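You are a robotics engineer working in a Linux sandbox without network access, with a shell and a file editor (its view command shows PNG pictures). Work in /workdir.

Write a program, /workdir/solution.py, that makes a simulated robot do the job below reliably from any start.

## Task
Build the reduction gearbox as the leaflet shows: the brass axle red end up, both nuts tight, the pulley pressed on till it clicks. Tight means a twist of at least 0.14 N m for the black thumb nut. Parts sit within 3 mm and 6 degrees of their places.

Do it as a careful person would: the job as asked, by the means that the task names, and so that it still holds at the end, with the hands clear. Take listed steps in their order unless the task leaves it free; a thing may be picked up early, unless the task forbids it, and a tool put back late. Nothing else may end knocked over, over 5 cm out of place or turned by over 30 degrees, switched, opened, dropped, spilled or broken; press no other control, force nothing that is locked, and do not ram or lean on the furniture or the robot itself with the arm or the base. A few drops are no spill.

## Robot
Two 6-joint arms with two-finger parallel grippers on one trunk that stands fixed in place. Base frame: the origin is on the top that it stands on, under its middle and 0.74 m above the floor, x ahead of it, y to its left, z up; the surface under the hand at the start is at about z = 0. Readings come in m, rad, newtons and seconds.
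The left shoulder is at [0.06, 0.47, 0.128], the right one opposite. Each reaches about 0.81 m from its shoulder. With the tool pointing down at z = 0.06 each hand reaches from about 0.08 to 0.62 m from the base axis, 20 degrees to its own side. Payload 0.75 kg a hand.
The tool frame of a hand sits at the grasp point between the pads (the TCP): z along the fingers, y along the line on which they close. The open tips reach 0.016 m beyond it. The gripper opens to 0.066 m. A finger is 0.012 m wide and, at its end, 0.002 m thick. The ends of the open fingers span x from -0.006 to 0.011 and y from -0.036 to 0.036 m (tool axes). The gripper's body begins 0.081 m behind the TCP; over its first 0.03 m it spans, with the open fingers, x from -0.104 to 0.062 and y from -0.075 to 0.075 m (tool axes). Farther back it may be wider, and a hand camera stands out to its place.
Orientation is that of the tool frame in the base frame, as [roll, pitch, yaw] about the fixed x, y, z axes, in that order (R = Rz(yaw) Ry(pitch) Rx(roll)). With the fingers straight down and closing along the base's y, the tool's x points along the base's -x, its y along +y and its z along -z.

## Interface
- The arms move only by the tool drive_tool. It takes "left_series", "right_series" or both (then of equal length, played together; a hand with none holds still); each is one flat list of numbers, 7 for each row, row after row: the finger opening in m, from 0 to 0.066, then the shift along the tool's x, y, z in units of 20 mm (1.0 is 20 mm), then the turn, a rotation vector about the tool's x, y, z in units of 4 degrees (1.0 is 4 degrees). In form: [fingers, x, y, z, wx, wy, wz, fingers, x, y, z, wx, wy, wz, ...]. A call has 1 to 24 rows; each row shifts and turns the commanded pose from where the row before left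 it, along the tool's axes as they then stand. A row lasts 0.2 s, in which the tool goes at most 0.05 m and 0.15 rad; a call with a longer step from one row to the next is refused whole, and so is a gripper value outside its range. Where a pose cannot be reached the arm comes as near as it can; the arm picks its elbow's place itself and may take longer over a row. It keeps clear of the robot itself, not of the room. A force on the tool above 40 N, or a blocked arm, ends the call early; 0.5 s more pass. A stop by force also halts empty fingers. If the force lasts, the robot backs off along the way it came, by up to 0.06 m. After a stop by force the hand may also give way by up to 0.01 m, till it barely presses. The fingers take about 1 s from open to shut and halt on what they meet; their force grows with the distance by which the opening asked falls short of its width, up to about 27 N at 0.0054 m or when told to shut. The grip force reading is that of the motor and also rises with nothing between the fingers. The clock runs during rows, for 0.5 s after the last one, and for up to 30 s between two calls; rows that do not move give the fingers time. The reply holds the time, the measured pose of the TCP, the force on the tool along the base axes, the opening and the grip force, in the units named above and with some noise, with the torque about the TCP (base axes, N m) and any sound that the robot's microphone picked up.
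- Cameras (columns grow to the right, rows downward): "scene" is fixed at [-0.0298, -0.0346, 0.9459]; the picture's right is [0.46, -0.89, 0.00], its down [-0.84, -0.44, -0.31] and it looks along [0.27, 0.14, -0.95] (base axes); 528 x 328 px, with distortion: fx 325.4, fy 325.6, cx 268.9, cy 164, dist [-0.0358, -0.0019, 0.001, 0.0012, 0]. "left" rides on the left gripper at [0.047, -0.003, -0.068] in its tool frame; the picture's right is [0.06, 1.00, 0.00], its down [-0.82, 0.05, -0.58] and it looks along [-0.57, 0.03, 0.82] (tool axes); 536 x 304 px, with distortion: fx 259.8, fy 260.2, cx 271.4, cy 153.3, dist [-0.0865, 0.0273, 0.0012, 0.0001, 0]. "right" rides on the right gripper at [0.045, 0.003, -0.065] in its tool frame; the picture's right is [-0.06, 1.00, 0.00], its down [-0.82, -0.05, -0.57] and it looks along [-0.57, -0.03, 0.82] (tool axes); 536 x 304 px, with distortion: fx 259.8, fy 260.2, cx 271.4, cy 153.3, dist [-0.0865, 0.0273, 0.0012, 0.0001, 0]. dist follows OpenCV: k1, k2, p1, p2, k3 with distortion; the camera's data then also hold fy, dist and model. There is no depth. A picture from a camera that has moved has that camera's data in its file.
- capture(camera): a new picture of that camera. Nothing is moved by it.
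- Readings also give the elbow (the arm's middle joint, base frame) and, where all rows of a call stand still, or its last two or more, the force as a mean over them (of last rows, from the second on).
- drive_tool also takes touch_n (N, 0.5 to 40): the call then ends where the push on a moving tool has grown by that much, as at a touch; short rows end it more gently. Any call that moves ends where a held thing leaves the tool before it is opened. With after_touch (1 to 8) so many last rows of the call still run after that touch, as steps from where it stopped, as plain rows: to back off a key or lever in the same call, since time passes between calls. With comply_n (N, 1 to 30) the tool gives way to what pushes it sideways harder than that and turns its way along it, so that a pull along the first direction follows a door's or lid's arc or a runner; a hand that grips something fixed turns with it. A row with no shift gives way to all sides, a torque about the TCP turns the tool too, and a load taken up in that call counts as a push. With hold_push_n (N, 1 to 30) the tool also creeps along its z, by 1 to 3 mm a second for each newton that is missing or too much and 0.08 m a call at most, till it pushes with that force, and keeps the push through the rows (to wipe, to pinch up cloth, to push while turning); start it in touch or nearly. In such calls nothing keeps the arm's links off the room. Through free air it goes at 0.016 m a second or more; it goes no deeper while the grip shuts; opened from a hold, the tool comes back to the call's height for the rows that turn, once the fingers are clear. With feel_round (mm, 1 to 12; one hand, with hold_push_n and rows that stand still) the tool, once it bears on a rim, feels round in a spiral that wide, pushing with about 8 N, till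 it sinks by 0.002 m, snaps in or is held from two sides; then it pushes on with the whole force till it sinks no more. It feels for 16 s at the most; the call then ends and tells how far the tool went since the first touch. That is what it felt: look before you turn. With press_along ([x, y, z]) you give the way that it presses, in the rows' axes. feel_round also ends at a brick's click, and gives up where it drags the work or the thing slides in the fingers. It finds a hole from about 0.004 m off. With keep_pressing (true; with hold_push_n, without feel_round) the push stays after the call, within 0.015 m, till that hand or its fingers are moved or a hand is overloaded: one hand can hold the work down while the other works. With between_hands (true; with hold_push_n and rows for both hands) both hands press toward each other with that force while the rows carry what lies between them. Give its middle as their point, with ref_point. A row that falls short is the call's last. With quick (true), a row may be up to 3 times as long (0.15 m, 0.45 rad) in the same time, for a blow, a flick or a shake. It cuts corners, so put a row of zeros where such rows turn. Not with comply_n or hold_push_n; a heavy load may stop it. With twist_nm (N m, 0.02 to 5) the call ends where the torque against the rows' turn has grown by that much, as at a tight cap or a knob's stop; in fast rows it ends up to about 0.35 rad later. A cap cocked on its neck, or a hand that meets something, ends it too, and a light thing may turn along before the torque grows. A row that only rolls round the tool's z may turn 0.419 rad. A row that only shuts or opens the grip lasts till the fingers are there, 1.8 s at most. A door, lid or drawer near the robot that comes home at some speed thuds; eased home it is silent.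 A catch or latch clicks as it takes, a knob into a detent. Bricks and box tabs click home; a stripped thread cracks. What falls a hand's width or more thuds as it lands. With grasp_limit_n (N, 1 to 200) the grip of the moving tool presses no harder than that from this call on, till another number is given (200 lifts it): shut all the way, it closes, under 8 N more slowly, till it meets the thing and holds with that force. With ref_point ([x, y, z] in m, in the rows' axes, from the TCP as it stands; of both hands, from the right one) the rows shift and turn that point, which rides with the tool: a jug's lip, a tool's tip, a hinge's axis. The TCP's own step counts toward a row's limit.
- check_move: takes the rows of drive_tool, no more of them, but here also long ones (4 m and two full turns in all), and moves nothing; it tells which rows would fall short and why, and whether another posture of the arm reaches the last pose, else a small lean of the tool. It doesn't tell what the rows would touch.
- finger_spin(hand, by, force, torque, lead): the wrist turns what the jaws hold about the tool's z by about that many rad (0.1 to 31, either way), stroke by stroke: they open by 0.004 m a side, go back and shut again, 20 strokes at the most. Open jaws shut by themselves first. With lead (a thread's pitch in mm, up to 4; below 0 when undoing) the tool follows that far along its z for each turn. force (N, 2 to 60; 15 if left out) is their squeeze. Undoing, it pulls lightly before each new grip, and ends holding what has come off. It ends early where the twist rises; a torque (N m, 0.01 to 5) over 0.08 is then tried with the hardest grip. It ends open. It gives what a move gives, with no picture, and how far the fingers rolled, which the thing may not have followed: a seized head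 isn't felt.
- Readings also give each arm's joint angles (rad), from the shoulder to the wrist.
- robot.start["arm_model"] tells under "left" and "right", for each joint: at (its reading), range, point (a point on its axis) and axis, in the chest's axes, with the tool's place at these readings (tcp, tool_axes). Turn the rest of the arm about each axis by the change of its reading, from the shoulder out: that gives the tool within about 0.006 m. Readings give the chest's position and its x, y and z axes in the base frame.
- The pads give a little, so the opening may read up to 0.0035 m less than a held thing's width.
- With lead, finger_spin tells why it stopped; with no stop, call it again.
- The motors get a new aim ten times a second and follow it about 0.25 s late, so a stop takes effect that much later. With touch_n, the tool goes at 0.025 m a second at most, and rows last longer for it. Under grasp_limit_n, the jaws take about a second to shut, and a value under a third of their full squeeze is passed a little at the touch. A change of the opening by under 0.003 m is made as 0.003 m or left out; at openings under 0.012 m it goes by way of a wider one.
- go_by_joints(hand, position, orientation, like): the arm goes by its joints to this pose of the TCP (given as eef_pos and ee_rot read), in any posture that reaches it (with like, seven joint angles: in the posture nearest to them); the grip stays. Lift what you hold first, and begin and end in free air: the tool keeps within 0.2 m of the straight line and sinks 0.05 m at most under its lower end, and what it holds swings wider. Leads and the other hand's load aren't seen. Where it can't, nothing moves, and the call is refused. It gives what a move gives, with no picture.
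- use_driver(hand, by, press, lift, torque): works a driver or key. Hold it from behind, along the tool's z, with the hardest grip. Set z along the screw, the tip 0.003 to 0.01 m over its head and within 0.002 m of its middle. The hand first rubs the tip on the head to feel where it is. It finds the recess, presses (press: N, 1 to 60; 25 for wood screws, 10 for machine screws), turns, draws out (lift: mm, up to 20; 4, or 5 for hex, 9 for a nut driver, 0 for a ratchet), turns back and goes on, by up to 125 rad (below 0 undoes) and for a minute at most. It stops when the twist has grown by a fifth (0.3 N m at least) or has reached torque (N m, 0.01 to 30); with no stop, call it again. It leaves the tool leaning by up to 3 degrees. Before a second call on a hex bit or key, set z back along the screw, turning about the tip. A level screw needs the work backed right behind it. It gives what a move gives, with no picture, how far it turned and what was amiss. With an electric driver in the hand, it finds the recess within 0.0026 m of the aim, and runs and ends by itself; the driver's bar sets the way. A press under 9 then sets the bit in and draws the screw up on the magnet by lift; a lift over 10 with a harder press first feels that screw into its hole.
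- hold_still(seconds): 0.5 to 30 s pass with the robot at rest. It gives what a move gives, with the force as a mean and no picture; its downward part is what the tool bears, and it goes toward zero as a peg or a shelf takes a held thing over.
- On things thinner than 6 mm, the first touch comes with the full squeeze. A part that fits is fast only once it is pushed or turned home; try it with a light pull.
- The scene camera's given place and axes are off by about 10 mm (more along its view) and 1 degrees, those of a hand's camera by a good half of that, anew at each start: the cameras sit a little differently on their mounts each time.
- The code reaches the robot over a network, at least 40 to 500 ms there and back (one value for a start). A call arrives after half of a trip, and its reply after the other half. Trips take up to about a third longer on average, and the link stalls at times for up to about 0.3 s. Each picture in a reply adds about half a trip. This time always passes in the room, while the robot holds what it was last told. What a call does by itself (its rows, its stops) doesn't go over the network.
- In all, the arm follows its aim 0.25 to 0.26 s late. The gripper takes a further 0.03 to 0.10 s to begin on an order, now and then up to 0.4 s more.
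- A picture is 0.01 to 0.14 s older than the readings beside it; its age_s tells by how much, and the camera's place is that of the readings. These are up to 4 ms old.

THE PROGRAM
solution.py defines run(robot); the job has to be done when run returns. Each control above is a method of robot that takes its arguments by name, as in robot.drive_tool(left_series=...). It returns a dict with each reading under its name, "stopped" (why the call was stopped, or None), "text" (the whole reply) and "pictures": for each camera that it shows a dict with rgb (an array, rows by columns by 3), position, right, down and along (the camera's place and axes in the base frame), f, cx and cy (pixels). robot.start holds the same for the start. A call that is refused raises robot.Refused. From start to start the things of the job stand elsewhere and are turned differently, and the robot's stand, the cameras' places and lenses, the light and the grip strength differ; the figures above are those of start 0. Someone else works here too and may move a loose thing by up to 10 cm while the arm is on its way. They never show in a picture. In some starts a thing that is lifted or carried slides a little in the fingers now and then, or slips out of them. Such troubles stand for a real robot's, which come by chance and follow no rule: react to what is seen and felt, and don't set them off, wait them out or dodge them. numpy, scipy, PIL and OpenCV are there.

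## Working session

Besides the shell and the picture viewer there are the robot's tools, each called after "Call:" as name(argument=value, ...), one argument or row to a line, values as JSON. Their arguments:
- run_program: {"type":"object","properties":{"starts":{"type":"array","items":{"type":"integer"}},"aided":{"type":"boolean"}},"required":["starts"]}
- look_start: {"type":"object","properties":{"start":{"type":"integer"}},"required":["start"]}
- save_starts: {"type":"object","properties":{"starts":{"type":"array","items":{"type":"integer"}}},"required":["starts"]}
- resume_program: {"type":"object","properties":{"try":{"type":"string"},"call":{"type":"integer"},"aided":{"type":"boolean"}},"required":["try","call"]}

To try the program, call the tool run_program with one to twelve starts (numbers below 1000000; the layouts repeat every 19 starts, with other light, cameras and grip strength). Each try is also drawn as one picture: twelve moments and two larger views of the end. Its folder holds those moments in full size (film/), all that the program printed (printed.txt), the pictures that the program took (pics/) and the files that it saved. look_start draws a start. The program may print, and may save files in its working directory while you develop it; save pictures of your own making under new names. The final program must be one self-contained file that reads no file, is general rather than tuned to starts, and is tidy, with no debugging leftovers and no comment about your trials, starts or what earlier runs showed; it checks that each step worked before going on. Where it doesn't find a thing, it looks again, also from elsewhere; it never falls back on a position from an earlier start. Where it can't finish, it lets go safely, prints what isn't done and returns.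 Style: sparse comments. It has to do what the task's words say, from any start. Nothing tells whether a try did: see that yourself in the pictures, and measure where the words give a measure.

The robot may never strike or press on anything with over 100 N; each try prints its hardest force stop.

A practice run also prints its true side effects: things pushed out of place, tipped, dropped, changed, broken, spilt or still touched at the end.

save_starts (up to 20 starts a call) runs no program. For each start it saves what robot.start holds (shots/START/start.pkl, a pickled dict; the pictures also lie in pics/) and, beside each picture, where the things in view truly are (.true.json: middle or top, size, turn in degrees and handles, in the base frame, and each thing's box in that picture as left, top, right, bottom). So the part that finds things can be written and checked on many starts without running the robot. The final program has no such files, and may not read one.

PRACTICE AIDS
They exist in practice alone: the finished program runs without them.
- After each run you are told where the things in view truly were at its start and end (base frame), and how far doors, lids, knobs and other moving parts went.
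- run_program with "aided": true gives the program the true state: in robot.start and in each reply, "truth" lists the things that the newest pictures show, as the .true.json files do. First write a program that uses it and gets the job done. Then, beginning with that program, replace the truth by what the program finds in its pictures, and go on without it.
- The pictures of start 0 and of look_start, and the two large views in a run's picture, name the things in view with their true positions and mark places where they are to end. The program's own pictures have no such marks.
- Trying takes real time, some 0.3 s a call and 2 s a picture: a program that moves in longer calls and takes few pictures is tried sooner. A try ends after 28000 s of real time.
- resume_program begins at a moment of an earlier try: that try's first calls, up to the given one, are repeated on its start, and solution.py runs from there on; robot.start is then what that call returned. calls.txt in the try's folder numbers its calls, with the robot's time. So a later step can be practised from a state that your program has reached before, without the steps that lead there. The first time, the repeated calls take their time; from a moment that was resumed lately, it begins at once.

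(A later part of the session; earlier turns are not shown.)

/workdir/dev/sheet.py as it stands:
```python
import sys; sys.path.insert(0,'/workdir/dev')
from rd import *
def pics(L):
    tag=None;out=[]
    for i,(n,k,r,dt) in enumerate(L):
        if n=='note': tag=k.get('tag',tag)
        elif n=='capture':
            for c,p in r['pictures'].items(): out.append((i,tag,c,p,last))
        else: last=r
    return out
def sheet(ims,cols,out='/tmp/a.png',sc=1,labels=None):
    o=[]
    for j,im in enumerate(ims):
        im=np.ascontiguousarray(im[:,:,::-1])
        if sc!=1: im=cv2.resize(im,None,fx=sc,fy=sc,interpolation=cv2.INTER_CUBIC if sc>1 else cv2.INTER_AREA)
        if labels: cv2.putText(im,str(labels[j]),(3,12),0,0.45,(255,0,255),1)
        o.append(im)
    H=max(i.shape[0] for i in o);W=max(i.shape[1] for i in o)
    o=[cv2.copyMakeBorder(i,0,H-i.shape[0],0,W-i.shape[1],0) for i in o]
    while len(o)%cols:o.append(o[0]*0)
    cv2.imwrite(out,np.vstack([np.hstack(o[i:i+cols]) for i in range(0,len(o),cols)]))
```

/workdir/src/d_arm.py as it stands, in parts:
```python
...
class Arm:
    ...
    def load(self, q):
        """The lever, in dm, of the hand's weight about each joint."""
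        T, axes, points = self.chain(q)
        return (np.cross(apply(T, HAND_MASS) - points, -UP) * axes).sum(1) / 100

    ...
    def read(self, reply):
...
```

```bash
cd /workdir && cat src/b_shapes.py src/c_vision.py
```

```text
# ---------------------------------------------------------------- shapes

def circle(x, r, z):
    n = max(12, int(2.2 * r))
    a = (np.arange(n) + 0.5) * 2 * pi / n
    return np.c_[x + r * np.cos(a), r * np.sin(a), np.full(n, z), -np.sin(a), np.cos(a), np.zeros(n)]


def segment(a, b, step=4.):
    a, b = np.array(a, float), np.array(b, float)
    n = max(2, int(norm(b - a) / step))
    t = (np.arange(n)[:, None] + 0.5) / n
    return np.c_[a + t * (b - a), np.tile((b - a) / norm(b - a), (n, 1))]


def tooth_edges(count, z):
    pitch, edges = 2 * pi / count, []
    for side in (-1, 1):
        tip, root = (rot(0, 0, side * half * pitch) @ [0.6 * (count + out), 0, z]
                     for half, out in ((0.12, 2), (0.34, -2)))
        edges.append(np.r_[(tip + root) / 2, (tip - root) / norm(tip - root)])
    edges.append([0.6 * (count + 2) - 0.15, 0, z, 0, 1, 0])
    pairs = np.reshape(edges, (-1, 3))
    return np.vstack([(pairs @ rot(0, 0, -k * pitch)).reshape(-1, 6) for k in range(count)])


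class Shape:
    """Upright solids along the x axis, with the origin in the middle of the foot.

    rounds and cores: (x, radius, bottom, top), with and without clean edges; blocks: (half length,
    half width, bottom, top); rings: (x, radius, height); teeth: (count, bottom, top); paint:
    (colour, x, radius or half sizes, height).
    """

    def __init__(self, rounds=(), cores=(), blocks=(), rings=(), teeth=None, paint=()):
        self.rounds, self.blocks, self.rings, self.teeth, self.paint = rounds, blocks, rings, teeth, paint
        self.cores = [*cores] + ([(0, 0.6 * teeth[0] - 0.5, *teeth[1:])] if teeth else [])
        self.solids = [*rounds, *self.cores]
        self.height = max(solid[3] for solid in [*self.solids, *blocks])
        self.round = not blocks
        self.radius = max([solid[1] for solid in self.solids] + [block[0] for block in blocks])
        edges = [circle(*ring) for ring in rings] + [circle(x, r, z) for x, r, *ends in rounds for z in ends]
        for length, width, *ends in blocks:
            for side, z in itertools.product((-1, 1), ends):
                edges += [segment((5 - length, side * width, z), (length - 5, side * width, z), 6),
                          segment((side * length, 5 - width, z), (side * length, width - 5, z))]
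        self.fixed = np.vstack(edges + [np.zeros((0, 6))])
        self.lumps = [np.vstack([circle(x, r, z)[:, :3] for z in ends]) for x, r, *ends in self.solids]
        self.lumps += [grid(np.linspace(-length, length, 17), [-width, width], ends) for length, width, *ends in blocks]
        self.points, self.rest = np.vstack([*self.lumps, np.zeros(3)]), np.eye(4)
        if teeth:
            self.fine = tooth_edges(teeth[0], teeth[2])
            self.blurred = np.vstack([circle(0, 0.6 * teeth[0] + 0.3, z) for z in teeth[1:]])

    def carrying(self, part, x, z):
        """This shape with another one standing on it."""
        def moved(rows, across):
            return [(row[0] + across, row[1], *(height + z for height in row[2:])) for row in rows]

        cores = moved(part.cores, x)
        if part.teeth:
            cores.append((x, 0.6 * part.teeth[0] + 1.5, z + part.teeth[1], z + part.teeth[2]))
        return Shape([*self.rounds, *moved(part.rounds, x)], self.cores + cores, [*self.blocks, *moved(part.blocks, 0)],
                     [*self.rings, *moved(part.rings, x)], paint=self.paint[:1])

    def edges(self, eye, fine=True):
        """Rows of point and direction, for the edges that can be seen from eye."""
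        edges = [self.fixed]
        if self.teeth:
            edges.append(self.fine if fine and norm(eye) < TEETH_RANGE else self.blurred)
        for x, r, bottom, top in self.rounds:
            bearing = atan2(eye[1], eye[0] - x)
            half = acos(min(1, r / max(hypot(eye[0] - x, eye[1]), 1e-6)))
            if half > 0.5 and top - bottom > 4:
                for a in (bearing - half, bearing + half):
                    foot = x + r * cos(a), r * sin(a)
                    edges.append(segment((*foot, bottom + 1), (*foot, top - 1), 2.5))
        edges = np.vstack(edges)
        return edges[~self.hides(edges[:, :3], eye)]

    def hides(self, points, eye, slack=0.3):
        way = eye - points
        way[abs(way) < 1e-9] = 1e-9
        hidden = np.zeros(len(points), bool)
        for x, r, bottom, top in self.solids:
            out = points[:, :2] - [x, 0]
            a, b = (way[:, :2] ** 2).sum(1), (out * way[:, :2]).sum(1)
            root = np.sqrt(np.maximum(b * b - a * ((out ** 2).sum(1) - (r - slack) ** 2), 0))
            levels = (np.array([[bottom + slack], [top - slack]]) - points[:, 2]) / way[:, 2]
            hidden |= (np.maximum((-b - root) / a, levels.min(0)).clip(0)
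                       < np.minimum((root - b) / a, levels.max(0)).clip(None, 1))
        for length, width, bottom, top in self.blocks:
            low = (np.array([-length, -width, bottom]) + slack - points) / way
            high = (np.array([length, width, top]) - slack - points) / way
            hidden |= np.minimum(low, high).max(1).clip(0) < np.maximum(low, high).min(1).clip(None, 1)
        return hidden

    def distance(self, points):
        x, y, z = points.T
        sides = [(np.hypot(x - at, y) - r, bottom, top) for at, r, bottom, top in self.solids]
        sides += [(np.maximum(abs(x) - length, abs(y) - width), bottom, top)
                  for length, width, bottom, top in self.blocks]
        return np.min([np.maximum(side, np.maximum(bottom - z, z - top)) for side, bottom, top in sides], 0)


class Tipped:
    """A round part that lies on its side with its top toward +x, or upside down; rest is its upright frame."""

    def __init__(self, upright, paint, upside_down=False):
        self.upright, self.paint, self.round = upright, paint, upside_down
        if upside_down:
            self.rest = frame(rot(pi, 0, 0), (0, 0, upright.height))
            self.radius, self.height, self.teeth = upright.radius, upright.height, upright.teeth
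        else:
            self.rest = frame(rot(0, pi / 2, 0), (-upright.height / 2, 0, upright.radius))
            self.radius, self.height, self.teeth = max(upright.radius, upright.height / 2), 2 * upright.radius, None
        self.lumps = [apply(self.rest, lump) for lump in upright.lumps]
        self.points = apply(self.rest, upright.points)

    def edges(self, eye):
        edges = self.upright.edges(apply(inv(self.rest), eye), self.round)
        return np.c_[apply(self.rest, edges[:, :3]), edges[:, 3:] @ self.rest[:3, :3].T]

    def hides(self, points, eye, slack=0.3):
        return self.upright.hides(apply(inv(self.rest), points), apply(inv(self.rest), eye), slack)

    def distance(self, points):
        return self.upright.distance(apply(inv(self.rest), points))


TEETH_RANGE = 190.
POCKET, FIRST, MIDDLE, OUTPUT, POSTS = -55., -25., 7.4, 42.2, (-84., 84.)
BUSHES = FIRST, MIDDLE, OUTPUT
SLOTS = {-38.: 'steel axle', 0.: 'steel axle', 38.: 'brass axle'}
SHAPES = {
    'bed': Shape(blocks=[(97.85, 31.95, 0.5, 21.9)],
                 rounds=[(x, 7.42, 22, 33.7) for x in BUSHES] + [(x, 6.35, 22, 66.5) for x in POSTS]
                 + [(x, 2.73, 66.5, 79.7) for x in POSTS],
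                 rings=[(POCKET, 12.2, 22), (OUTPUT, 12, 22)] + [(x, 3.95, 34) for x in BUSHES],
                 paint=[('blue', 0, (98, 32), 19), ('red', OUTPUT, 12, 22)]),
    'bridge plate': Shape(blocks=[(95.9, 11.9, 0, 6)],
                          rings=[(x, 3.4, 6) for x in BUSHES + POSTS] + [(OUTPUT, 9, 6)],
                          paint=[('pale', 0, (96, 12), 6), ('red', OUTPUT, 9, 6)]),
    'rack': Shape(blocks=[(56, 13, 0, 3.8)], rounds=[(x, 7.9, 3.8, 17.5) for x in SLOTS],
                  rings=[(x, 3, 4.8) for x in (-19, 19)],
                  paint=[('dark', 0, (56, 13), 4), ('red', 38, 3.5, 65)]),
    'motor': Shape(rounds=[(0, 11.65, 1, 27.8)], teeth=(14, 28, 36.2), paint=[('brass', 0, 9, 35)]),
    'steel axle': Shape(rounds=[(0, 2.87, 1, 52.85)], rings=[(0, 1.96, 54.1)]),
    'brass axle': Shape(rounds=[(0, 2.87, 1, 64.85)], rings=[(0, 1.96, 66.1)]),
    'long collar': Shape(rounds=[(0, 6.42, 0.3, 17.7)], rings=[(0, 3.15, 17.45)], paint=[('black', 0, 7.5, 9)]),
    'short collar': Shape(rounds=[(0, 6.38, 0.4, 8.65)], rings=[(0, 3.15, 8.4)], paint=[('orange', 0, 7, 5)]),
    'white gear': Shape(teeth=(36, 0, 6), cores=[(0, 8.5, 6, 16)], rings=[(0, 3.17, 16)],
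                        paint=[('pale', 0, 21, 6), ('dark', 0, 5, 14)]),
    'yellow gear': Shape(teeth=(40, 0, 6), cores=[(0, 8.5, 6, 16)], rings=[(0, 3.17, 16)],
                         paint=[('yellow', 0, 24, 5)]),
    'green gear': Shape(teeth=(44, 0, 6), rounds=[(0, 8, 6, 14)], rings=[(0, 3.17, 14)],
                        paint=[('green', 0, 26.5, 5)]),
    'thumb nut': Shape(rounds=[(0, 10.85, 3, 11.9)], rings=[(0, 3, 11.9)], paint=[('black', 0, 11.5, 6)]),
    'pulley': Shape(rounds=[(0, 17, 0.7, 14)], paint=[('red', 0, 17.5, 8)]),
}
SHAPES.update({'lying ' + kind: Tipped(SHAPES[kind], paint) for kind, paint in {
    'motor': [('odd', -4, (14, 11), 14), ('brass', 14, 6, 14)],
    'steel axle': [('odd', 0, (27, 3.5), 3)],
    'brass axle': [('odd', 0, (33, 3.5), 3), ('red', 28, 4, 3)],
    'long collar': [('black', 0, (9, 6.5), 7)],
    'short collar': [('orange', 0, (5, 6.5), 7)],
    'thumb nut': [('black', 0, (6, 11), 11)],
    'pulley': [('red', 0, (8, 17), 17)]}.items()})


class Thing:
    """Something on the table. Its form is its kind, with a word in front where it does not stand upright."""

    def __init__(self, kind, pose):
        self.kind = self.form = kind
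        self.pose = self.home = pose
        self.shape, self.lost = SHAPES[kind], False

    def shaped(self, form):
        return self.shape if form == self.form else SHAPES[form]

    def become(self, form, pose):
        self.shape, self.form, self.pose, self.lost = self.shaped(form), form, pose, False

    @property
    def lying(self):
        return self.form != self.kind

    def covers(self, pose):
        """Whether the middle of pose lies within this thing's outline, on the same level."""
        return self.shape.distance(apply(inv(self.pose) @ pose, [[0, 0, 3.5]]))[0] < 3


# ---------------------------------------------------------------- pictures

SIGHT = 460.
# Corners of a finger in the tool's frame; y counts outward from its pad.
FINGER = np.array([[8.4, 0.25, 19.1], [-1.5, 0, 17.7], [15.6, 19.8, -20], [-15.3, 3.9, -20],
                   [22.5, 36, -50], [-26, 7, -50], [27, 5.5, -47], [-20, 45, -68], [15, 50, -68]])


def finger_corners(gap, side):
    return (FINGER + [0, gap / 2, 0]) * [1, side, 1]


class Fingers:
    """The fingers' sharp edges, which show where the camera sits on the hand."""
    radius = 1000.

    def __init__(self, gap):
        edges = []
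        for side in (-1, 1):
            near, far, outer, inner = finger_corners(gap, side)[:4]
            for a, b, start, end in ((near, outer, .04, .75), (far, inner, .04, .9), (near, far, .15, .85)):
                edges.append(segment(a + (b - a) * start, a + (b - a) * end, 1.2))
        self.fixed = np.vstack(edges)

    def edges(self, eye):
        return self.fixed


class Fit(NamedTuple):
    """A shape found in a picture. The last three tell what the picture alone says, in the camera's frame."""
    pose: np.ndarray
    spread: np.ndarray
    support: float
    seen: float
    relative: np.ndarray
    information: np.ndarray
    pull: np.ndarray


def spread_of(*sigmas):
    """Covariance of a twist, from three spreads in mm and three in degrees."""
    return np.diag(np.r_[sigmas[:3], np.radians(sigmas[3:])] ** 2)


@lru_cache(None)
def paint_kernels(size, yaw, step):
    """Averaging kernels over a patch of paint and over a band round it."""
    n = int((norm(size) + 10) / step)
    points = grid(*[np.arange(-n, n + 1) * step] * 2) @ rot(0, 0, yaw)[:2, :2]
    out = (abs(points) - size).max(1) if np.ndim(size) else norm(points, axis=1) - size
    return [(mask / mask.sum()).astype(np.float32).reshape(2 * n + 1, -1) for mask in (out < 0, abs(out - 5) < 3)]


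class View:
    """A picture of a hand's camera."""

    def __init__(self, picture, arm):
        self.arm, self.gap = arm, arm.gap
        self.q = arm.solve(camera_pose(picture) @ inv(arm.told_mount))
        self.focal = np.array([picture['f'], picture['fy']])
        self.centre = np.array([picture['cx'], picture['cy']])
        self.lens = picture['dist']
        self.rgb = picture['rgb']
        self.size = np.array(self.rgb.shape[1::-1])
        self.prepare()

    def prepare(self):
        """Takes up the arm's present calibration."""
        self.tool = self.arm.pose(self.q)
        self.camera = self.tool @ self.arm.mount
        self.eye = self.camera[:3, 3]
        self.free = np.ones(self.rgb.shape[:2], np.uint8)
        for side in (-1, 1):
            corners = apply(inv(self.arm.mount), finger_corners(self.gap, side))
            outline = np.vstack([segment(a, b, 2)[:, :3] for a, b in itertools.combinations(corners, 2)] + [corners])
            hull = cv2.convexHull(self.project(outline[outline[:, 2] > 3]).round().astype(np.int32))
            cv2.fillConvexPoly(self.free, hull, 0)
        self.free = cv2.erode(self.free, np.ones((5, 5), np.uint8), borderValue=0)

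    @cached_property
    def image(self):
        return cv2.GaussianBlur(self.rgb.astype(np.float32) / 255, (0, 0), 0.6)

    @cached_property
    def slopes(self):
        root = np.sqrt(self.image + 0.05)
        u, v = (cv2.Sobel(root, cv2.CV_32F, *order, scale=0.25) for order in ((1, 0), (0, 1)))
        return np.dstack([(u * u).sum(2), (u * v).sum(2), (v * v).sum(2)])

    @cached_property
    def colours(self):
        """For each colour's name, a map that is about 1 higher on that colour than around it."""
        hue, strength, value = cv2.split(cv2.cvtColor(self.image, cv2.COLOR_RGB2HSV))
        hue = (hue + 60) % 360 - 60

        def tint(low, high, least):
            return (np.minimum(hue - low, high - hue) / 4).clip(0, 1) * ((strength - least) / 0.12).clip(0, 1)

        blue = np.log((self.image[..., 2] + 0.05) / (self.image[..., 1] + 0.05))
        blue = (blue - np.percentile(blue[self.free > 0], 30) - 0.04) / 0.06
        dark, pale = -np.log(value + 0.03), np.log(self.image.min(2).clip(0.35))
        odd = abs(np.log((self.image + 0.05) / (cv2.medianBlur(self.rgb, 25) / np.float32(255) + 0.05))).max(2)
        odd = cv2.morphologyEx(odd, cv2.MORPH_CLOSE, cv2.getStructuringElement(cv2.MORPH_ELLIPSE, (7, 7)))
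        return {'odd': (odd / 0.2).clip(0, 1), 'red': tint(-15, 16, 0.3), 'orange': tint(13, 40, 0.3),
                'yellow': tint(34, 60, 0.4), 'green': tint(110, 152, 0.24), 'blue': blue.clip(0, 1) * (value > 0.2),
                'brass': np.maximum(tint(30, 80, 0.1), (value - 0.93) / 0.06),
                'black': 1.3 * dark, 'dark': 2.5 * dark, 'pale': 3 * pale}

    def project(self, points):
        """Pixels of points in the camera's frame."""
        depth = np.maximum(points[..., 2], 1e-3)
        x, y = points[..., 0] / depth, points[..., 1] / depth
        k1, k2, p1, p2, k3 = self.lens
        r2 = np.minimum(x * x + y * y, 2.5)
        gain = 1 + r2 * (k1 + r2 * (k2 + r2 * k3))
        pixels = np.stack([x * gain + 2 * p1 * x * y + p2 * (r2 + 2 * x * x),
                           y * gain + 2 * p2 * x * y + p1 * (r2 + 2 * y * y)], -1)
        return (pixels * self.focal + self.centre).clip(-3000, 3000)

    @staticmethod
    def sample(image, pixels):
        return cv2.remap(image, pixels.astype(np.float32), None, cv2.INTER_LINEAR)

    def shows(self, points, others=()):
        """Which of these points of the room are in plain view."""
        shown = self.sample(self.free, self.project(apply(inv(self.camera), points))[None])[0] > 0
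        for thing in others:
            local = inv(thing.pose)
            shown &= ~thing.shape.hides(apply(local, points), apply(local, self.eye), -0.4)
        return shown

    def outline(self, shape, pose, others):
        """A shape's edges in plain view, and their share of those that face the camera."""
        edges = shape.edges(apply(inv(pose), self.eye))
        if others is None:
            return edges, 1.
        shown = self.shows(apply(pose, edges[:, :3]), others)
        return edges[shown], shown.mean()

    def place_edges(self, edges, relative):
        pixels = self.project(apply(relative, edges[:, :3]))
        along = self.project(apply(relative, edges[:, :3] + 0.1 * edges[:, 3:])) - pixels
        along /= norm(along, axis=1, keepdims=True) + 1e-9
        return pixels, along, along[:, ::-1] * [-1, 1]

    def search(self, shape, pose, reach, step, others=(), turns=(0,), plenty=0.06, axes=None):
        """The pose within reach, along its own or other axes, where the shape's edges match the picture's best."""
        offsets = step * grid(*(range(-n, n + 1) for n in np.round(np.divide(reach, step)).astype(int)))
        blur = 0.35 * step * self.focal[0] / max(norm(pose[:3, 3] - self.eye), 60)
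        image = cv2.GaussianBlur(self.slopes, (0, 0), blur) * hypot(1, blur)
        shifts = offsets @ (pose if axes is None else axes)[:3, :3].T
        best = -1, pose
        for turned in (pose @ flat(0, 0, turn) for turn in turns):
            edges = self.outline(shape, turned, others)[0]
            if len(edges) < 6:
                continue
            relative = inv(self.camera) @ turned
            u, v = self.place_edges(edges, relative)[2].T
            points = apply(relative, edges[:, :3]) + (shifts @ self.camera[:3, :3])[:, None]
            slopes = self.sample(image, self.project(points))
            across = (slopes * np.c_[u * u, 2 * u * v, v * v]).sum(2).clip(0)
            along = (slopes[..., 0] + slopes[..., 2] - across).clip(0)
            contrast = (np.sqrt(across) - np.sqrt(along)).clip(0)
            scores = (contrast / (contrast + plenty)).mean(1)
            if scores.max() > best[0]:
                best = scores.max(), shift(*shifts[scores.argmax()]) @ turned
        return best[1]

    def nearest_edges(self, edges, relative, reach):
        """For each edge point: the picture's edge near it, the normal, its weight and its bright side."""
        pixels, along, normals = self.place_edges(edges, relative)
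        steps = np.arange(-reach - 1, reach + 1.1, 0.5)
        line = pixels[:, None] + steps[:, None] * normals[:, None]
        profile = sum(self.sample(self.image, line + k * along[:, None]) for k in (-0.8, 0, 0.8)) / 3
        change, steps = profile[:, 2:] - profile[:, :-2], steps[1:-1]
        slope = norm(change, axis=2)
        peaks = (slope[:, 1:-1] >= slope[:, 2:]) & (slope[:, 1:-1] > slope[:, :-2])
        merit = peaks * np.sqrt(slope[:, 1:-1]) * np.exp(-0.5 * (steps[1:-1] / reach) ** 2)
        i, j = np.arange(len(edges)), merit.argmax(1) + 1
        a, b, c = slope[i, j - 1], slope[i, j], slope[i, j + 1]
        offset = (steps[j] + 0.25 * (a - c) / np.minimum(a - 2 * b + c, -1e-9)).clip(-reach, reach)
        weights = ((b / np.sqrt(profile[i, j].mean(1) + 0.05) - 0.016) / 0.06).clip(0, 1) * peaks.any(1)
        return pixels + offset[:, None] * normals, normals, weights, np.sign(change[i, j].sum(1))

    def fit(self, shape, pose, spread, others=(), start=None, reaches=(3, 2, 1.5)):
        """Moves a shape that is expected at pose till its edges lie on the picture's.

        Bright areas may bleed over their edges, and the shape may seem a little wider or slimmer.
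        """
        prior = np.diag(np.r_[np.zeros(6), 0.2 ** -2, (0.1 / shape.radius) ** -2])
        prior[:6, :6] = np.linalg.inv(spread)
        expected, relative = (inv(self.camera) @ M for M in (pose, pose if start is None else start))
        slack = np.zeros(2)
        for reach in reaches:
            edges, seen = self.outline(shape, self.camera @ relative, others)
            if len(edges) < 6:
                return Fit(pose, spread, 0., 0., expected, np.zeros((6, 6)), np.zeros(6))
            found, normals, weights, bright = self.nearest_edges(edges, relative, reach)
            for _ in range(3):
                points = apply(relative, edges[:, :3])
                gain = normals * self.focal / points[:, 2:]
                gain = np.c_[gain, -(gain * points[:, :2]).sum(1) / points[:, 2]] @ relative[:3, :3]
                J = np.c_[gain, np.cross(edges[:, :3], gain), bright, (gain * edges[:, :3])[:, :2].sum(1)]
                miss = ((self.project(points) - found) * normals).sum(1) + J[:, 6:] @ slack
                trust = weights / (1 + (miss / (0.3 * reach)) ** 2) / 0.4 ** 2 * min(1, 60 / len(edges))
                H, g = J.T @ (J * trust[:, None]), J.T @ (trust * miss)
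                step = -np.linalg.solve(H + prior, g + prior @ np.r_[untwist(inv(expected) @ relative), slack])
                relative, slack = relative @ twist(step[:6]), slack + step[6:]
        support = np.mean(np.sqrt(weights) * np.exp(-0.5 * (miss / 0.7) ** 2))
        information = H[:6, :6] - H[:6, 6:] @ np.linalg.solve((H + prior)[6:, 6:], H[6:, :6])
        pull = -np.linalg.solve(information + 0.01 * prior[:6, :6], (g + H @ step)[:6])
        return Fit(self.camera @ relative, np.linalg.inv(information + prior[:6, :6]), support, seen,
                   relative, information, pull)

    def uncovered(self, things, floor):
        """Mask of the pixels that show neither the fingers nor what stands of these things above floor."""
        mask = np.ones_like(self.free)
        for thing in things:
            for lump in thing.shape.lumps:
                lump = apply(thing.pose, lump)
                points = apply(inv(self.camera), lump)
                points = points[points[:, 2] > 10]
                if len(points) and lump[:, 2].max() > floor + 2:
                    cv2.fillConvexPoly(mask, cv2.convexHull(self.project(points).round().astype(np.int32)), 0)
        return self.free & cv2.erode(mask, np.ones((5, 5), np.uint8))

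    def contrast(self, colour, size, ground, step, yaws, mask):
        """For each yaw, a map over ground of how much a patch of that size stands out in that colour."""
        points = apply(inv(self.camera), ground)
        pixels = self.project(points)
        free = self.sample(mask, pixels) * (points[..., 2] > 20) * ((points ** 2).sum(2) < SIGHT ** 2)
        layer = np.dstack([self.sample(self.colours[colour], pixels) * free, free]).astype(np.float32)
        for yaw in yaws:
            inside, around = (cv2.filter2D(layer, -1, kernel, borderType=cv2.BORDER_CONSTANT)
                              for kernel in paint_kernels(size, yaw, step))
            contrast = inside[..., 0] / (inside[..., 1] + 0.01) - around[..., 0] / (around[..., 1] + 0.01)
            yield np.where((inside[..., 1] > 0.6) & (around[..., 1] > 0.4) & (contrast > 0.1), contrast.clip(0, 1), -9)

    def proposals(self, shape, floor, centre, reach, most, others):
        """Poses on a level floor, near centre, where the picture has the shape's colours."""
        step = 2.5 if shape.radius < 40 else 4.
        axis = np.arange(-reach - shape.radius - 8, reach + shape.radius + 8, step, np.float32)
        ground = grid(axis + centre[0], axis + centre[1], [floor]).reshape(len(axis), len(axis), 3)
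        yaws = [0.] if shape.round else np.radians(np.arange(0, 360, 7.5))
        scores = np.zeros((len(yaws), len(axis), len(axis)), np.float32)
        mask = self.uncovered(others, floor)
        for colour, x, size, z in reversed(shape.paint):
            maps = list(self.contrast(colour, size, ground + z * UP, step, yaws[:24 if np.ndim(size) else 1], mask))
            if x:
                maps = [cv2.dilate(maps[0], np.ones((3, 3), np.uint8))]
            for score, yaw, contrast in zip(scores, yaws, itertools.cycle(maps)):
                score += np.roll(contrast, (-round(x * cos(yaw) / step), -round(x * sin(yaw) / step)), (0, 1))
            if scores.max() < 0:
                return []
        best, found = scores.max(0) / len(shape.paint), []
        while len(found) < most and best.max() > 0.25:
            i, j = np.unravel_index(best.argmax(), best.shape)
            found.append((best[i, j], flat(*ground[i, j, :2], yaws[scores[:, i, j].argmax()], floor)))
            best[np.hypot.outer(axis - axis[i], axis - axis[j]) < shape.radius + 6] = 0
        return found

    def match(self, shape, pose, reach, spread, others=()):
        """Searches near pose, within reach along its axes, and then fits."""
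        small = shape.radius < 40
        turns = [0] if shape.round else np.linspace(-1, 1, 9 if small else 3) * min(5, max(reach)) / shape.radius
        if shape.teeth and norm(pose[:3, 3] - self.eye) < TEETH_RANGE:
            turns = np.arange(5) / 5 * 2 * pi / shape.teeth[0]
        step = max(0.5, max(reach) / 7, np.prod(np.add(reach, 0.25)) ** (1 / 3) / 6)
        start = self.search(shape, pose, reach, step, others, turns)
        if small:
            pose = frame(start[:3, :3], pose[:3, 3])
        return self.fit(shape, pose, spread, others, start)

    def fit_mount(self):
        """Finds where the camera truly sits, from the fingers in the picture."""
        fingers, start = Fingers(self.gap), self.tool
        for reach, step in (((20, 16, 24), 2), ((3, 3, 5), 0.5)):
            start = self.search(fingers, start, reach, step, None, plenty=0.5)
        fit = self.fit(fingers, self.tool, spread_of(8, 8, 10, 0.5, 0.5, 0.5), None, start)
        return inv(fit.relative), fit
```

```bash
cd /workdir && cat dev/log.py dev/env.py dev/calls.py dev/vs.py dev/tb.sh
```

```text
import pickle as _pk, time as _tm, os as _os
np.set_printoptions(suppress=True,linewidth=250,precision=1)
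_LOG=[None,0]
def sounds(arm):
    return [l for l in arm.reply['text'].split('\n') if l and not l.startswith(('left','right','chest','clock','stops so'))] or ''
def trace(*a,view=None,fits=()):
    tag=f'[{_LOG[0].n}]' if _LOG[0] else ''
    print(tag,*[f'{x:.2f}' if isinstance(x,(float,np.floating)) else x for x in a],flush=True)
    if view is not None and _LOG[0]:
        im=cv2.resize(view.rgb,None,fx=2,fy=2,interpolation=cv2.INTER_CUBIC) if getattr(view,'im',None) is None else view.im
        for shape,pose,others in fits:
            e=view.outline(shape,pose,others)[0]
            for u in view.project(apply(inv(view.camera)@pose,e[:,:3])): cv2.circle(im,(int((u[0]+.5)*2),int((u[1]+.5)*2)),1,(255,0,255),-1)
        view.im=im; cv2.imwrite(f'v{_LOG[0].n:04d}.jpg',im[:,:,::-1])
class Logged:
    def __init__(self, robot):
        self._r=robot; self.start=robot.start; self.Refused=robot.Refused; self.last_truth=[]
        self._f=open('log.pkl','wb'); self.n=0; self.t0=_tm.time(); _LOG[0]=self
        self._put('start',{},robot.start,0)
    def _put(self,name,k,r,dt):
        q=dict(r)
        if q.get('pictures'):
            self.last_truth=q.get('truth') or []
            q['pictures']={c:dict(p,rgb=None,png=cv2.imencode('.png',p['rgb'])[1].tobytes()) for c,p in q['pictures'].items()}
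        _pk.dump((name,k,q,dt),self._f); self._f.flush()
    def __getattr__(self,name):
        def call(**k):
            if _tm.time()-self.t0>LIMIT: raise SystemExit('dev time limit')
            t=_tm.time(); r=getattr(self._r,name)(**k); self.n+=1
            self._put(name,k,r,_tm.time()-t); return r
        return call

_NAMES={'gearbox bed':'bed','pinion motor':'motor','short steel axle':'steel axle','long output axle':'brass axle','white nylon gear':'white gear','yellow nylon gear':'yellow gear','green nylon gear':'green gear','black thumb nut':'thumb nut','output pulley':'pulley'}
def true_of(kind,pose):
    c=[t for t in _LOG[0].last_truth if _NAMES.get(t['name'],t['name'])==kind]
    if not c: return None
    t=min(c,key=lambda t:norm(np.array(t['centre'][:2])*1000-pose[:2,3]))
    return f"{[round(1000*v) for v in t['centre'][:2]]} foot {t['foot_top_z'][0]*1000:.0f} tilt {t['tilt']}"
class _P(_pk.Pickler):
    def persistent_id(s,o):
        if isinstance(o,Logged): return ('robot',)
        if isinstance(o,type) and globals().get(o.__name__) is o and o.__module__==__name__: return ('cls',o.__name__)
        if isinstance(o,View): return ('view',[v is o for v in _JOB[0].views].index(True))
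        if isinstance(o,(Shape,Tipped)):
            for k,v in SHAPES.items():
                if v is o: return ('shape',k)
            for k,v in globals().items():
                if v is o: return ('cls',k)
class _U(_pk.Unpickler):
    def persistent_load(s,p): return None if p[0]=='view' else _LOG[0] if p[0]=='robot' else SHAPES[p[1]] if p[0]=='shape' else globals()[p[1]]
def sample(tag,view,kind,pose,others):
    with open('samples.pkl','ab') as f: _pk.dump((_LOG[0].n,tag,kind,pose,[(t.kind,t.pose) for t in others]),f)
def checkpoint(job,tag,**k):
    job.ck=dict(k,tag=tag); _JOB[0]=job
    if not _os.path.exists('views.pkl'):
        _pk.dump([dict(side=v.arm.side,png=cv2.imencode('.png',v.rgb)[1],**{n:getattr(v,n) for n in ('gap','q','focal','centre','lens','size')}) for v in job.views],open('views.pkl','wb'))
    with open(f'ck_{_LOG[0].n:04d}_{tag}.pkl','wb') as f: _P(f).dump(job)
_JOB=[None]
def restore_views(job,folder):
    job.views=[]
    for d in _pk.load(open(folder+'/views.pkl','rb')):
        v=View.__new__(View); v.__dict__.update(d); v.rgb=cv2.imdecode(d['png'],1); v.arm=[a for a in job.arms if a.side==d['side']][0]; v.prepare(); job.views.append(v)
LIMIT,RESUME=5400,None
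def run(robot):
    robot=Logged(robot)
    if RESUME:
        import glob
        robot.n=RESUME[1]
        job=_U(open(sorted(glob.glob(f'/workdir/runs/{RESUME[0]}/ck_{RESUME[1]:04d}_*.pkl'))[-1],'rb')).load()
        restore_views(job,f'/workdir/runs/{RESUME[0]}')
    else:
        job=Job(robot); job.survey()
    try: main(job)
    except (Trouble,Impasse) as e: trace('GAVE UP',e); job.withdraw()
    finally: print('.'*1500)
def main(job):
    job.build(); job.withdraw(); trace('ALL DONE', job.arm.reply['clock'], _tm.time()-_LOG[0].t0)
import sys,glob,os; sys.path.insert(0,'/workdir/dev')
from sheet import *
for _f in sorted(glob.glob('/workdir/src/*.py')): exec(compile(open(_f).read(),_f,'exec'))
np.set_printoptions(suppress=True,linewidth=200,precision=2)
class FakeRobot:
    def __init__(s,st): s.start=st
def setup(L):
    R=FakeRobot(L[0][2]); arms={s:Arm(R,s) for s in('left','right')}
    for s,a in arms.items():
        a.mount=View(R.start['pictures'][s],a).fit_mount()[0]
    return R,arms
def views(L,arms,tags=None):
    o={}
    for i,tag,c,p,last in pics(L):
        if c in arms and (tags is None or tag in tags):
            arms[c].read(last); o[i]=View(p,arms[c]); o[i].tag=tag; o[i].idx=i
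    return o
NAMES={'gearbox bed':'bed','pinion motor':'motor','short steel axle':'steel axle','long output axle':'brass axle','white nylon gear':'white gear','yellow nylon gear':'yellow gear','green nylon gear':'green gear','black thumb nut':'thumb nut','output pulley':'pulley'}
def truth(L):
    o=[]
    for e in L:
        for t in e[2].get('truth') or []:
            k=NAMES.get(t['name'],t['name'])
            if k in SHAPES and not any(u.kind==k and norm(u.pose[:2,3]-np.array(t['centre'][:2])*1000)<5 for u in o):
                o.append(Thing(k,flat(t['centre'][0]*1000,t['centre'][1]*1000,radians(t['yaw']),t['foot_top_z'][0]*1000)))
    b=[u for u in o if u.kind=='brass axle']
    if b: o.append(Thing('rack',flat(b[0].pose[0,3],b[0].pose[1,3]+38,-pi/2)))
    return o
def overlay(v,items,sc=2,mask=True,crop=None):
    im=cv2.resize(v.rgb,None,fx=sc,fy=sc,interpolation=cv2.INTER_CUBIC)
    if mask:
        for c in cv2.findContours(v.free.copy(),cv2.RETR_LIST,cv2.CHAIN_APPROX_NONE)[0]: cv2.polylines(im,[((c+.5)*sc).astype(np.int32)],True,(0,255,0),1)
    for shape,pose,others in items:
        e=v.outline(shape,pose,others)[0]
        for u in v.project(apply(inv(v.camera)@pose,e[:,:3])): cv2.circle(im,(int((u[0]+.5)*sc),int((u[1]+.5)*sc)),1,(255,0,255),-1)
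    if crop is not None:
        u=(v.project(apply(inv(v.camera),crop[0]))*sc).astype(int);w=crop[1]
        im=cv2.copyMakeBorder(im,w,w,w,w,0);u=u.clip(0,np.array(im.shape[1::-1])-2*w);im=im[u[1]:u[1]+2*w,u[0]:u[0]+2*w]
    return im
def sight_truth(V,T,reach,minsup=0.55,kinds=None):
    S=[]
    for v in V.values():
        v.prepare()
        for t in T:
            if t.kind in('steel axle','brass axle') or (kinds and t.kind not in kinds): continue
            d=norm(t.pose[:3,3]-v.eye);oth=[u for u in T if u is not t and norm(u.pose[:3,3]-t.pose[:3,3])<150]
            if d>420 or v.outline(t.shape,t.pose,oth)[1]<(0.9 if t.shape.round else 0.45): continue
            p=t.pose
            if reach>8: p=v.search(t.shape,p,(reach,reach,0),2,oth,np.radians([-4,0,4]))
            turns=np.arange(6)/6*2*pi/t.shape.teeth[0] if t.shape.teeth else (0,)
            p=v.search(t.shape,p,(4,4,0),0.6,oth,turns)
            A=adjoint(inv(p)@v.camera)
            sp=A@(spread_of(8,8,8,3,3,3) if reach>8 else spread_of(1.5,1.5,1.5,.4,.4,.4))@A.T+spread_of(3,3,.1,.1,.1,3)
            f=v.fit(t.shape,p,sp,oth,reaches=(8,6,4,3,2,1.5) if reach>8 else (3,2,1.5))
            if f.support>minsup: S.append((v,t,f))
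    return S
def calib_truth(run,tags=None):
    L=load(run);R,arms=setup(L);V=views(L,arms,tags);T=truth(L)
    for t in T: t.true=t.pose.copy()
    S=sight_truth(V,T,36,0.6,('bed','bridge plate'));calibrate(S)
    S=sight_truth(V,T,12,0.55);calibrate(S)
    S=sight_truth(V,T,4,0.45);w=calibrate(S)
    for v in V.values(): v.prepare();v.wob=w.get(v,np.zeros(6))
    return L,arms,V,T,S
def cached(r):
    import pickle
    c,T=pickle.load(open('/workdir/dev/cal.pkl','rb'))[r];L=load(r);R=FakeRobot(L[0][2]);arms={s:Arm(R,s) for s in c}
    for s,a in arms.items(): a.errors,a.offset,a.mount=c[s]
    return L,arms,views(L,arms),[Thing(*t) for t in T]
def trace(*a,**k): pass
def checkpoint(*a,**k): pass
def sample(*a): pass
def true_of(*a): pass
def sounds(*a): pass
import pickle as _pk
def loadjob(run,call=None):
    class _U(_pk.Unpickler):
        def persistent_load(s,p): return None if p[0] in('robot','view') else SHAPES[p[1]] if p[0]=='shape' else globals()[p[1]]
    fs=sorted(glob.glob(f'/workdir/runs/{run}/ck_{"*" if call is None else "%04d"%call}_*.pkl'))
    return _U(open(fs[0],'rb')).load()
def jobviews(run):
    job=loadjob(run);L=load(run.rstrip('/')+'/');return job,L,views(L,{a.side:a for a in job.arms})
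def tr(L,i,kind):
    return [(np.array(t['centre'])*1000,t['foot_top_z'][0]*1000,t['tilt']) for t in L[i][2].get('truth') or [] if NAMES.get(t['name'],t['name'])==kind]
import sys; exec(open('/workdir/dev/env.py').read())
L=load(sys.argv[1]+'/'); a,b=int(sys.argv[2]),int(sys.argv[3])
for i in range(a,min(b+1,len(L))):
    n,k,r,dt=L[i]
    side='left' if 'left_series' in k or k.get('camera')=='left' or k.get('hand')=='left' else 'right'
    s=k.get(side+'_series'); 
    ex=[l for l in r['text'].split('\n') if l and not l.startswith(('left','right','chest','clock','stops so'))]
    mx=''
    if s:
        s=np.array(s).reshape(-1,7); mx=f"rows {len(s)} maxstep {norm(s[:,1:4],axis=1).max()*20:.0f}mm {norm(s[:,4:],axis=1).max()*4:.1f}deg f={s[-1,0]*1000:.0f}"
    print(i,n,side,mx,{x:y for x,y in k.items() if 'series' not in x and x not in('camera','hand','like','position','orientation')},'t=%.1f'%r.get('clock',-1),np.array(r.get(side+'_eef_pos',[0,0,0]))*1000,'gap %.1f'%(r.get(side+'_finger_gap',0)*1000),'gf',r.get(side+'_grip_force'),r.get(side+'_wrist_force'),r.get('stopped'),str(ex)[:200] if n!='capture' else '')
import sys,cv2,numpy as np,glob
run=f'/workdir/runs/{sys.argv[1]}'
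args=[a for a in sys.argv[2:] if not a.startswith('-')]
full='-f' in sys.argv; gain=1.6 if '-b' in sys.argv else 1
ims=[]
for a in args:
    im=cv2.imread(f'{run}/v{int(a):04d}.jpg'); im=cv2.resize(im,None,fx=.65,fy=.65,interpolation=cv2.INTER_AREA) if full else im[:460,300:800]
    im=np.ascontiguousarray(np.clip(im*float(gain),0,255).astype(np.uint8)); cv2.putText(im,a,(3,14),0,.5,(0,255,255),1); ims.append(im)
n=2 if full else 3
n=min(n,len(ims))
while len(ims)%n: ims.append(ims[0]*0)
cv2.imwrite('/tmp/a.png',np.vstack([np.hstack(ims[i:i+n]) for i in range(0,len(ims),n)]))
#!/bin/bash
# first troubles of each start of a run
for d in /workdir/runs/$1_start*; do echo "== $(basename $d)"; grep -E "TROUBLE|GAVE UP|ALL DONE|Error|heard: [^s]" $d/printed.txt | cut -c1-${3:-150} | head -${2:-4}; done
```

```bash
cd /workdir && python dev/calls.py 026_start2 74 92 | cut -c1-420; python - <<'E'
exec(open('/workdir/dev/env.py').read())
L=load('026_start2/')
for i in range(76,90):
    r=L[i][2]
    if 'left_joint angles' in r: print(i,L[i][0],r['left_joint angles'],r['left_elbow'])
print(L[82][2]['text'])
m=L[0][2]['arm_model']['left']; print(m['range'])
E
```

```text
74 drive_tool left rows 3 maxstep 1mm 0.6deg f=66 {} t=138.5 [206.8 406.5 129.4] gap 66.0 gf 0.0 [0.1, -0.7, 0.7] None []
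75 capture left  {} t=-1.0 [0 0 0] gap 0.0 gf None None None 
76 drive_tool left rows 1 maxstep 0mm 0.0deg f=36 {} t=139.9 [207.2 406.6 129.4] gap 36.0 gf 0.1 [0.9, 0.0, -0.5] None []
77 drive_tool left rows 11 maxstep 11mm 0.7deg f=36 {} t=142.1 [185.7 424.7  74. ] gap 36.0 gf 0.1 [-0.9, -1.0, 2.1] None []
78 drive_tool left rows 5 maxstep 6mm 0.7deg f=36 {} t=143.1 [185.  425.3  73.3] gap 36.0 gf 0.0 [-0.3, 0.4, -0.5] None []
79 drive_tool left rows 5 maxstep 5mm 0.9deg f=36 {} t=144.1 [184.9 425.4  73.3] gap 36.0 gf 0.1 [0.3, -0.4, 0.1] None []
80 capture left  {} t=-1.0 [0 0 0] gap 0.0 gf None None None 
81 drive_tool left rows 8 maxstep 9mm 1.0deg f=36 {} t=145.4 [184.8 425.4  73.3] gap 36.0 gf 0.0 [-0.5, -0.5, 0.2] None []
82 drive_tool left rows 8 maxstep 30mm 1.3deg f=36 {} t=146.2 [184.8 425.5  73.2] gap 36.0 gf 0.0 [-0.6, -0.3, 0.2] None []
83 drive_tool left rows 8 maxstep 30mm 1.4deg f=36 {} t=147.0 [182.6 426.8  75.2] gap 36.0 gf 0.1 [1.3, -1.6, -2.0] None []
84 capture left  {} t=-1.0 [0 0 0] gap 0.0 gf None None None 
85 drive_tool left rows 9 maxstep 32mm 2.2deg f=36 {} t=148.1 [182.5 427.   75.5] gap 35.9 gf 0.1 [0.3, 0.3, -2.2] None []
86 drive_tool left rows 10 maxstep 19mm 1.2deg f=36 {} t=149.7 [182.6 428.   99.3] gap 36.0 gf 0.1 [0.6, -0.6, 0.2] None []
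87 drive_tool left rows 12 maxstep 30mm 1.7deg f=36 {} t=152.1 [176.7 428.6 100. ] gap 36.0 gf 0.0 [1.0, -0.2, -0.2] None []
88 capture left  {} t=-1.0 [0 0 0] gap 0.0 gf None None None 
89 drive_tool left rows 1 maxstep 0mm 0.0deg f=0 {'grasp_limit_n': 200} t=153.6 [176.5 428.7  99.7] gap 0.0 gf 25.3 [0.3, 0.3, -0.5] None []
90 drive_tool left rows 1 maxstep 0mm 0.0deg f=14 {} t=154.6 [176.4 428.7  99.7] gap 14.0 gf 0.1 [0.8, 0.1, -0.3] None []
91 drive_tool left rows 8 maxstep 31mm 1.3deg f=14 {} t=156.8 [180.9 427.1 201.4] gap 14.0 gf 0.1 [2.1, -0.1, 1.1] None []
92 drive_tool left rows 1 maxstep 0mm 0.0deg f=66 {} t=158.2 [180.6 427.  201.1] gap 65.6 gf 0.0 [1.4, -1.5, 1.4] None []
76 drive_tool [0.473, -0.412, 0.0, 2.344, -0.052, 1.492, -0.054] [0.002, 0.5, 0.427]
77 drive_tool [0.436, -0.412, 0.0, 2.548, -0.063, 1.283, -0.075] [0.0002, 0.4981, 0.4271]
78 drive_tool [0.436, -0.405, 0.0, 2.55, -0.065, 1.285, -0.077] [0.002, 0.497, 0.4271]
79 drive_tool [0.436, -0.405, 0.0, 2.55, -0.065, 1.285, -0.077] [0.002, 0.497, 0.4271]
81 drive_tool [0.436, -0.405, 0.0, 2.55, -0.066, 1.285, -0.077] [0.002, 0.497, 0.4271]
82 drive_tool [0.436, -0.405, 0.0, 2.55, -0.066, 1.285, -0.077] [0.002, 0.497, 0.4271]
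83 drive_tool [0.436, -0.407, 0.0, 2.546, -0.066, 1.306, -0.077] [0.002, 0.497, 0.4271]
85 drive_tool [0.436, -0.407, 0.0, 2.545, -0.066, 1.307, -0.077] [0.002, 0.497, 0.4271]
86 drive_tool [0.429, -0.443, 0.0, 2.485, -0.066, 1.422, -0.08] [-0.0081, 0.5009, 0.425]
87 drive_tool [0.436, -0.445, 0.0, 2.491, -0.061, 1.447, -0.072] [-0.0079, 0.502, 0.4239]
89 drive_tool [0.436, -0.445, 0.0, 2.491, -0.061, 1.447, -0.072] [-0.0079, 0.502, 0.4239]
clock: 146.2
left_eef_pos: [0.1848, 0.4255, 0.0732]
left_ee_rot: [3.107, -0.291, 2.608]
left_wrist_force: [-0.6, -0.3, 0.2]
left_moment: [-0.02, -0.04, 0.05]
left_finger_gap: 0.036
left_grip_force: 0.0
left_joint angles: [0.436, -0.405, 0.0, 2.55, -0.066, 1.285, -0.077]
left_elbow: [0.002, 0.497, 0.4271]
left hand out of reach, approached as far as the arm can: row 1 (row 1: the arm would meet the robot's body; short by 0.031 m and 0.017 rad)
right_eef_pos: [0.2681, -0.4674, 0.2152]
right_ee_rot: [3.117, 0.003, 3.096]
right_wrist_force: [1.7, 0.0, -0.3]
right_moment: [0.02, 0.03, 0.0]
right_finger_gap: 0.066
right_grip_force: 0.1
right_joint angles: [-0.01, -0.503, 0.0, 2.089, 0.024, 1.553, 0.033]
right_elbow: [-0.033, -0.469, 0.42]
left joints allow a turn about the tool's z of: [0.0, -0.698]
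chest position: [0.0, 0.0, 0.1282]
chest axes: [[1.0, 0.0, 0.0], [0.0, 1.0, 0.0], [0.0, 0.0, 1.0]]
[[-3.05433, 3.05433], [-1.81514, 1.22173], [0.0, 0.0], [0.03491, 3.10669], [-3.05433, 3.05433], [-1.8326, 2.19911], [-3.05433, 3.05433]]
```

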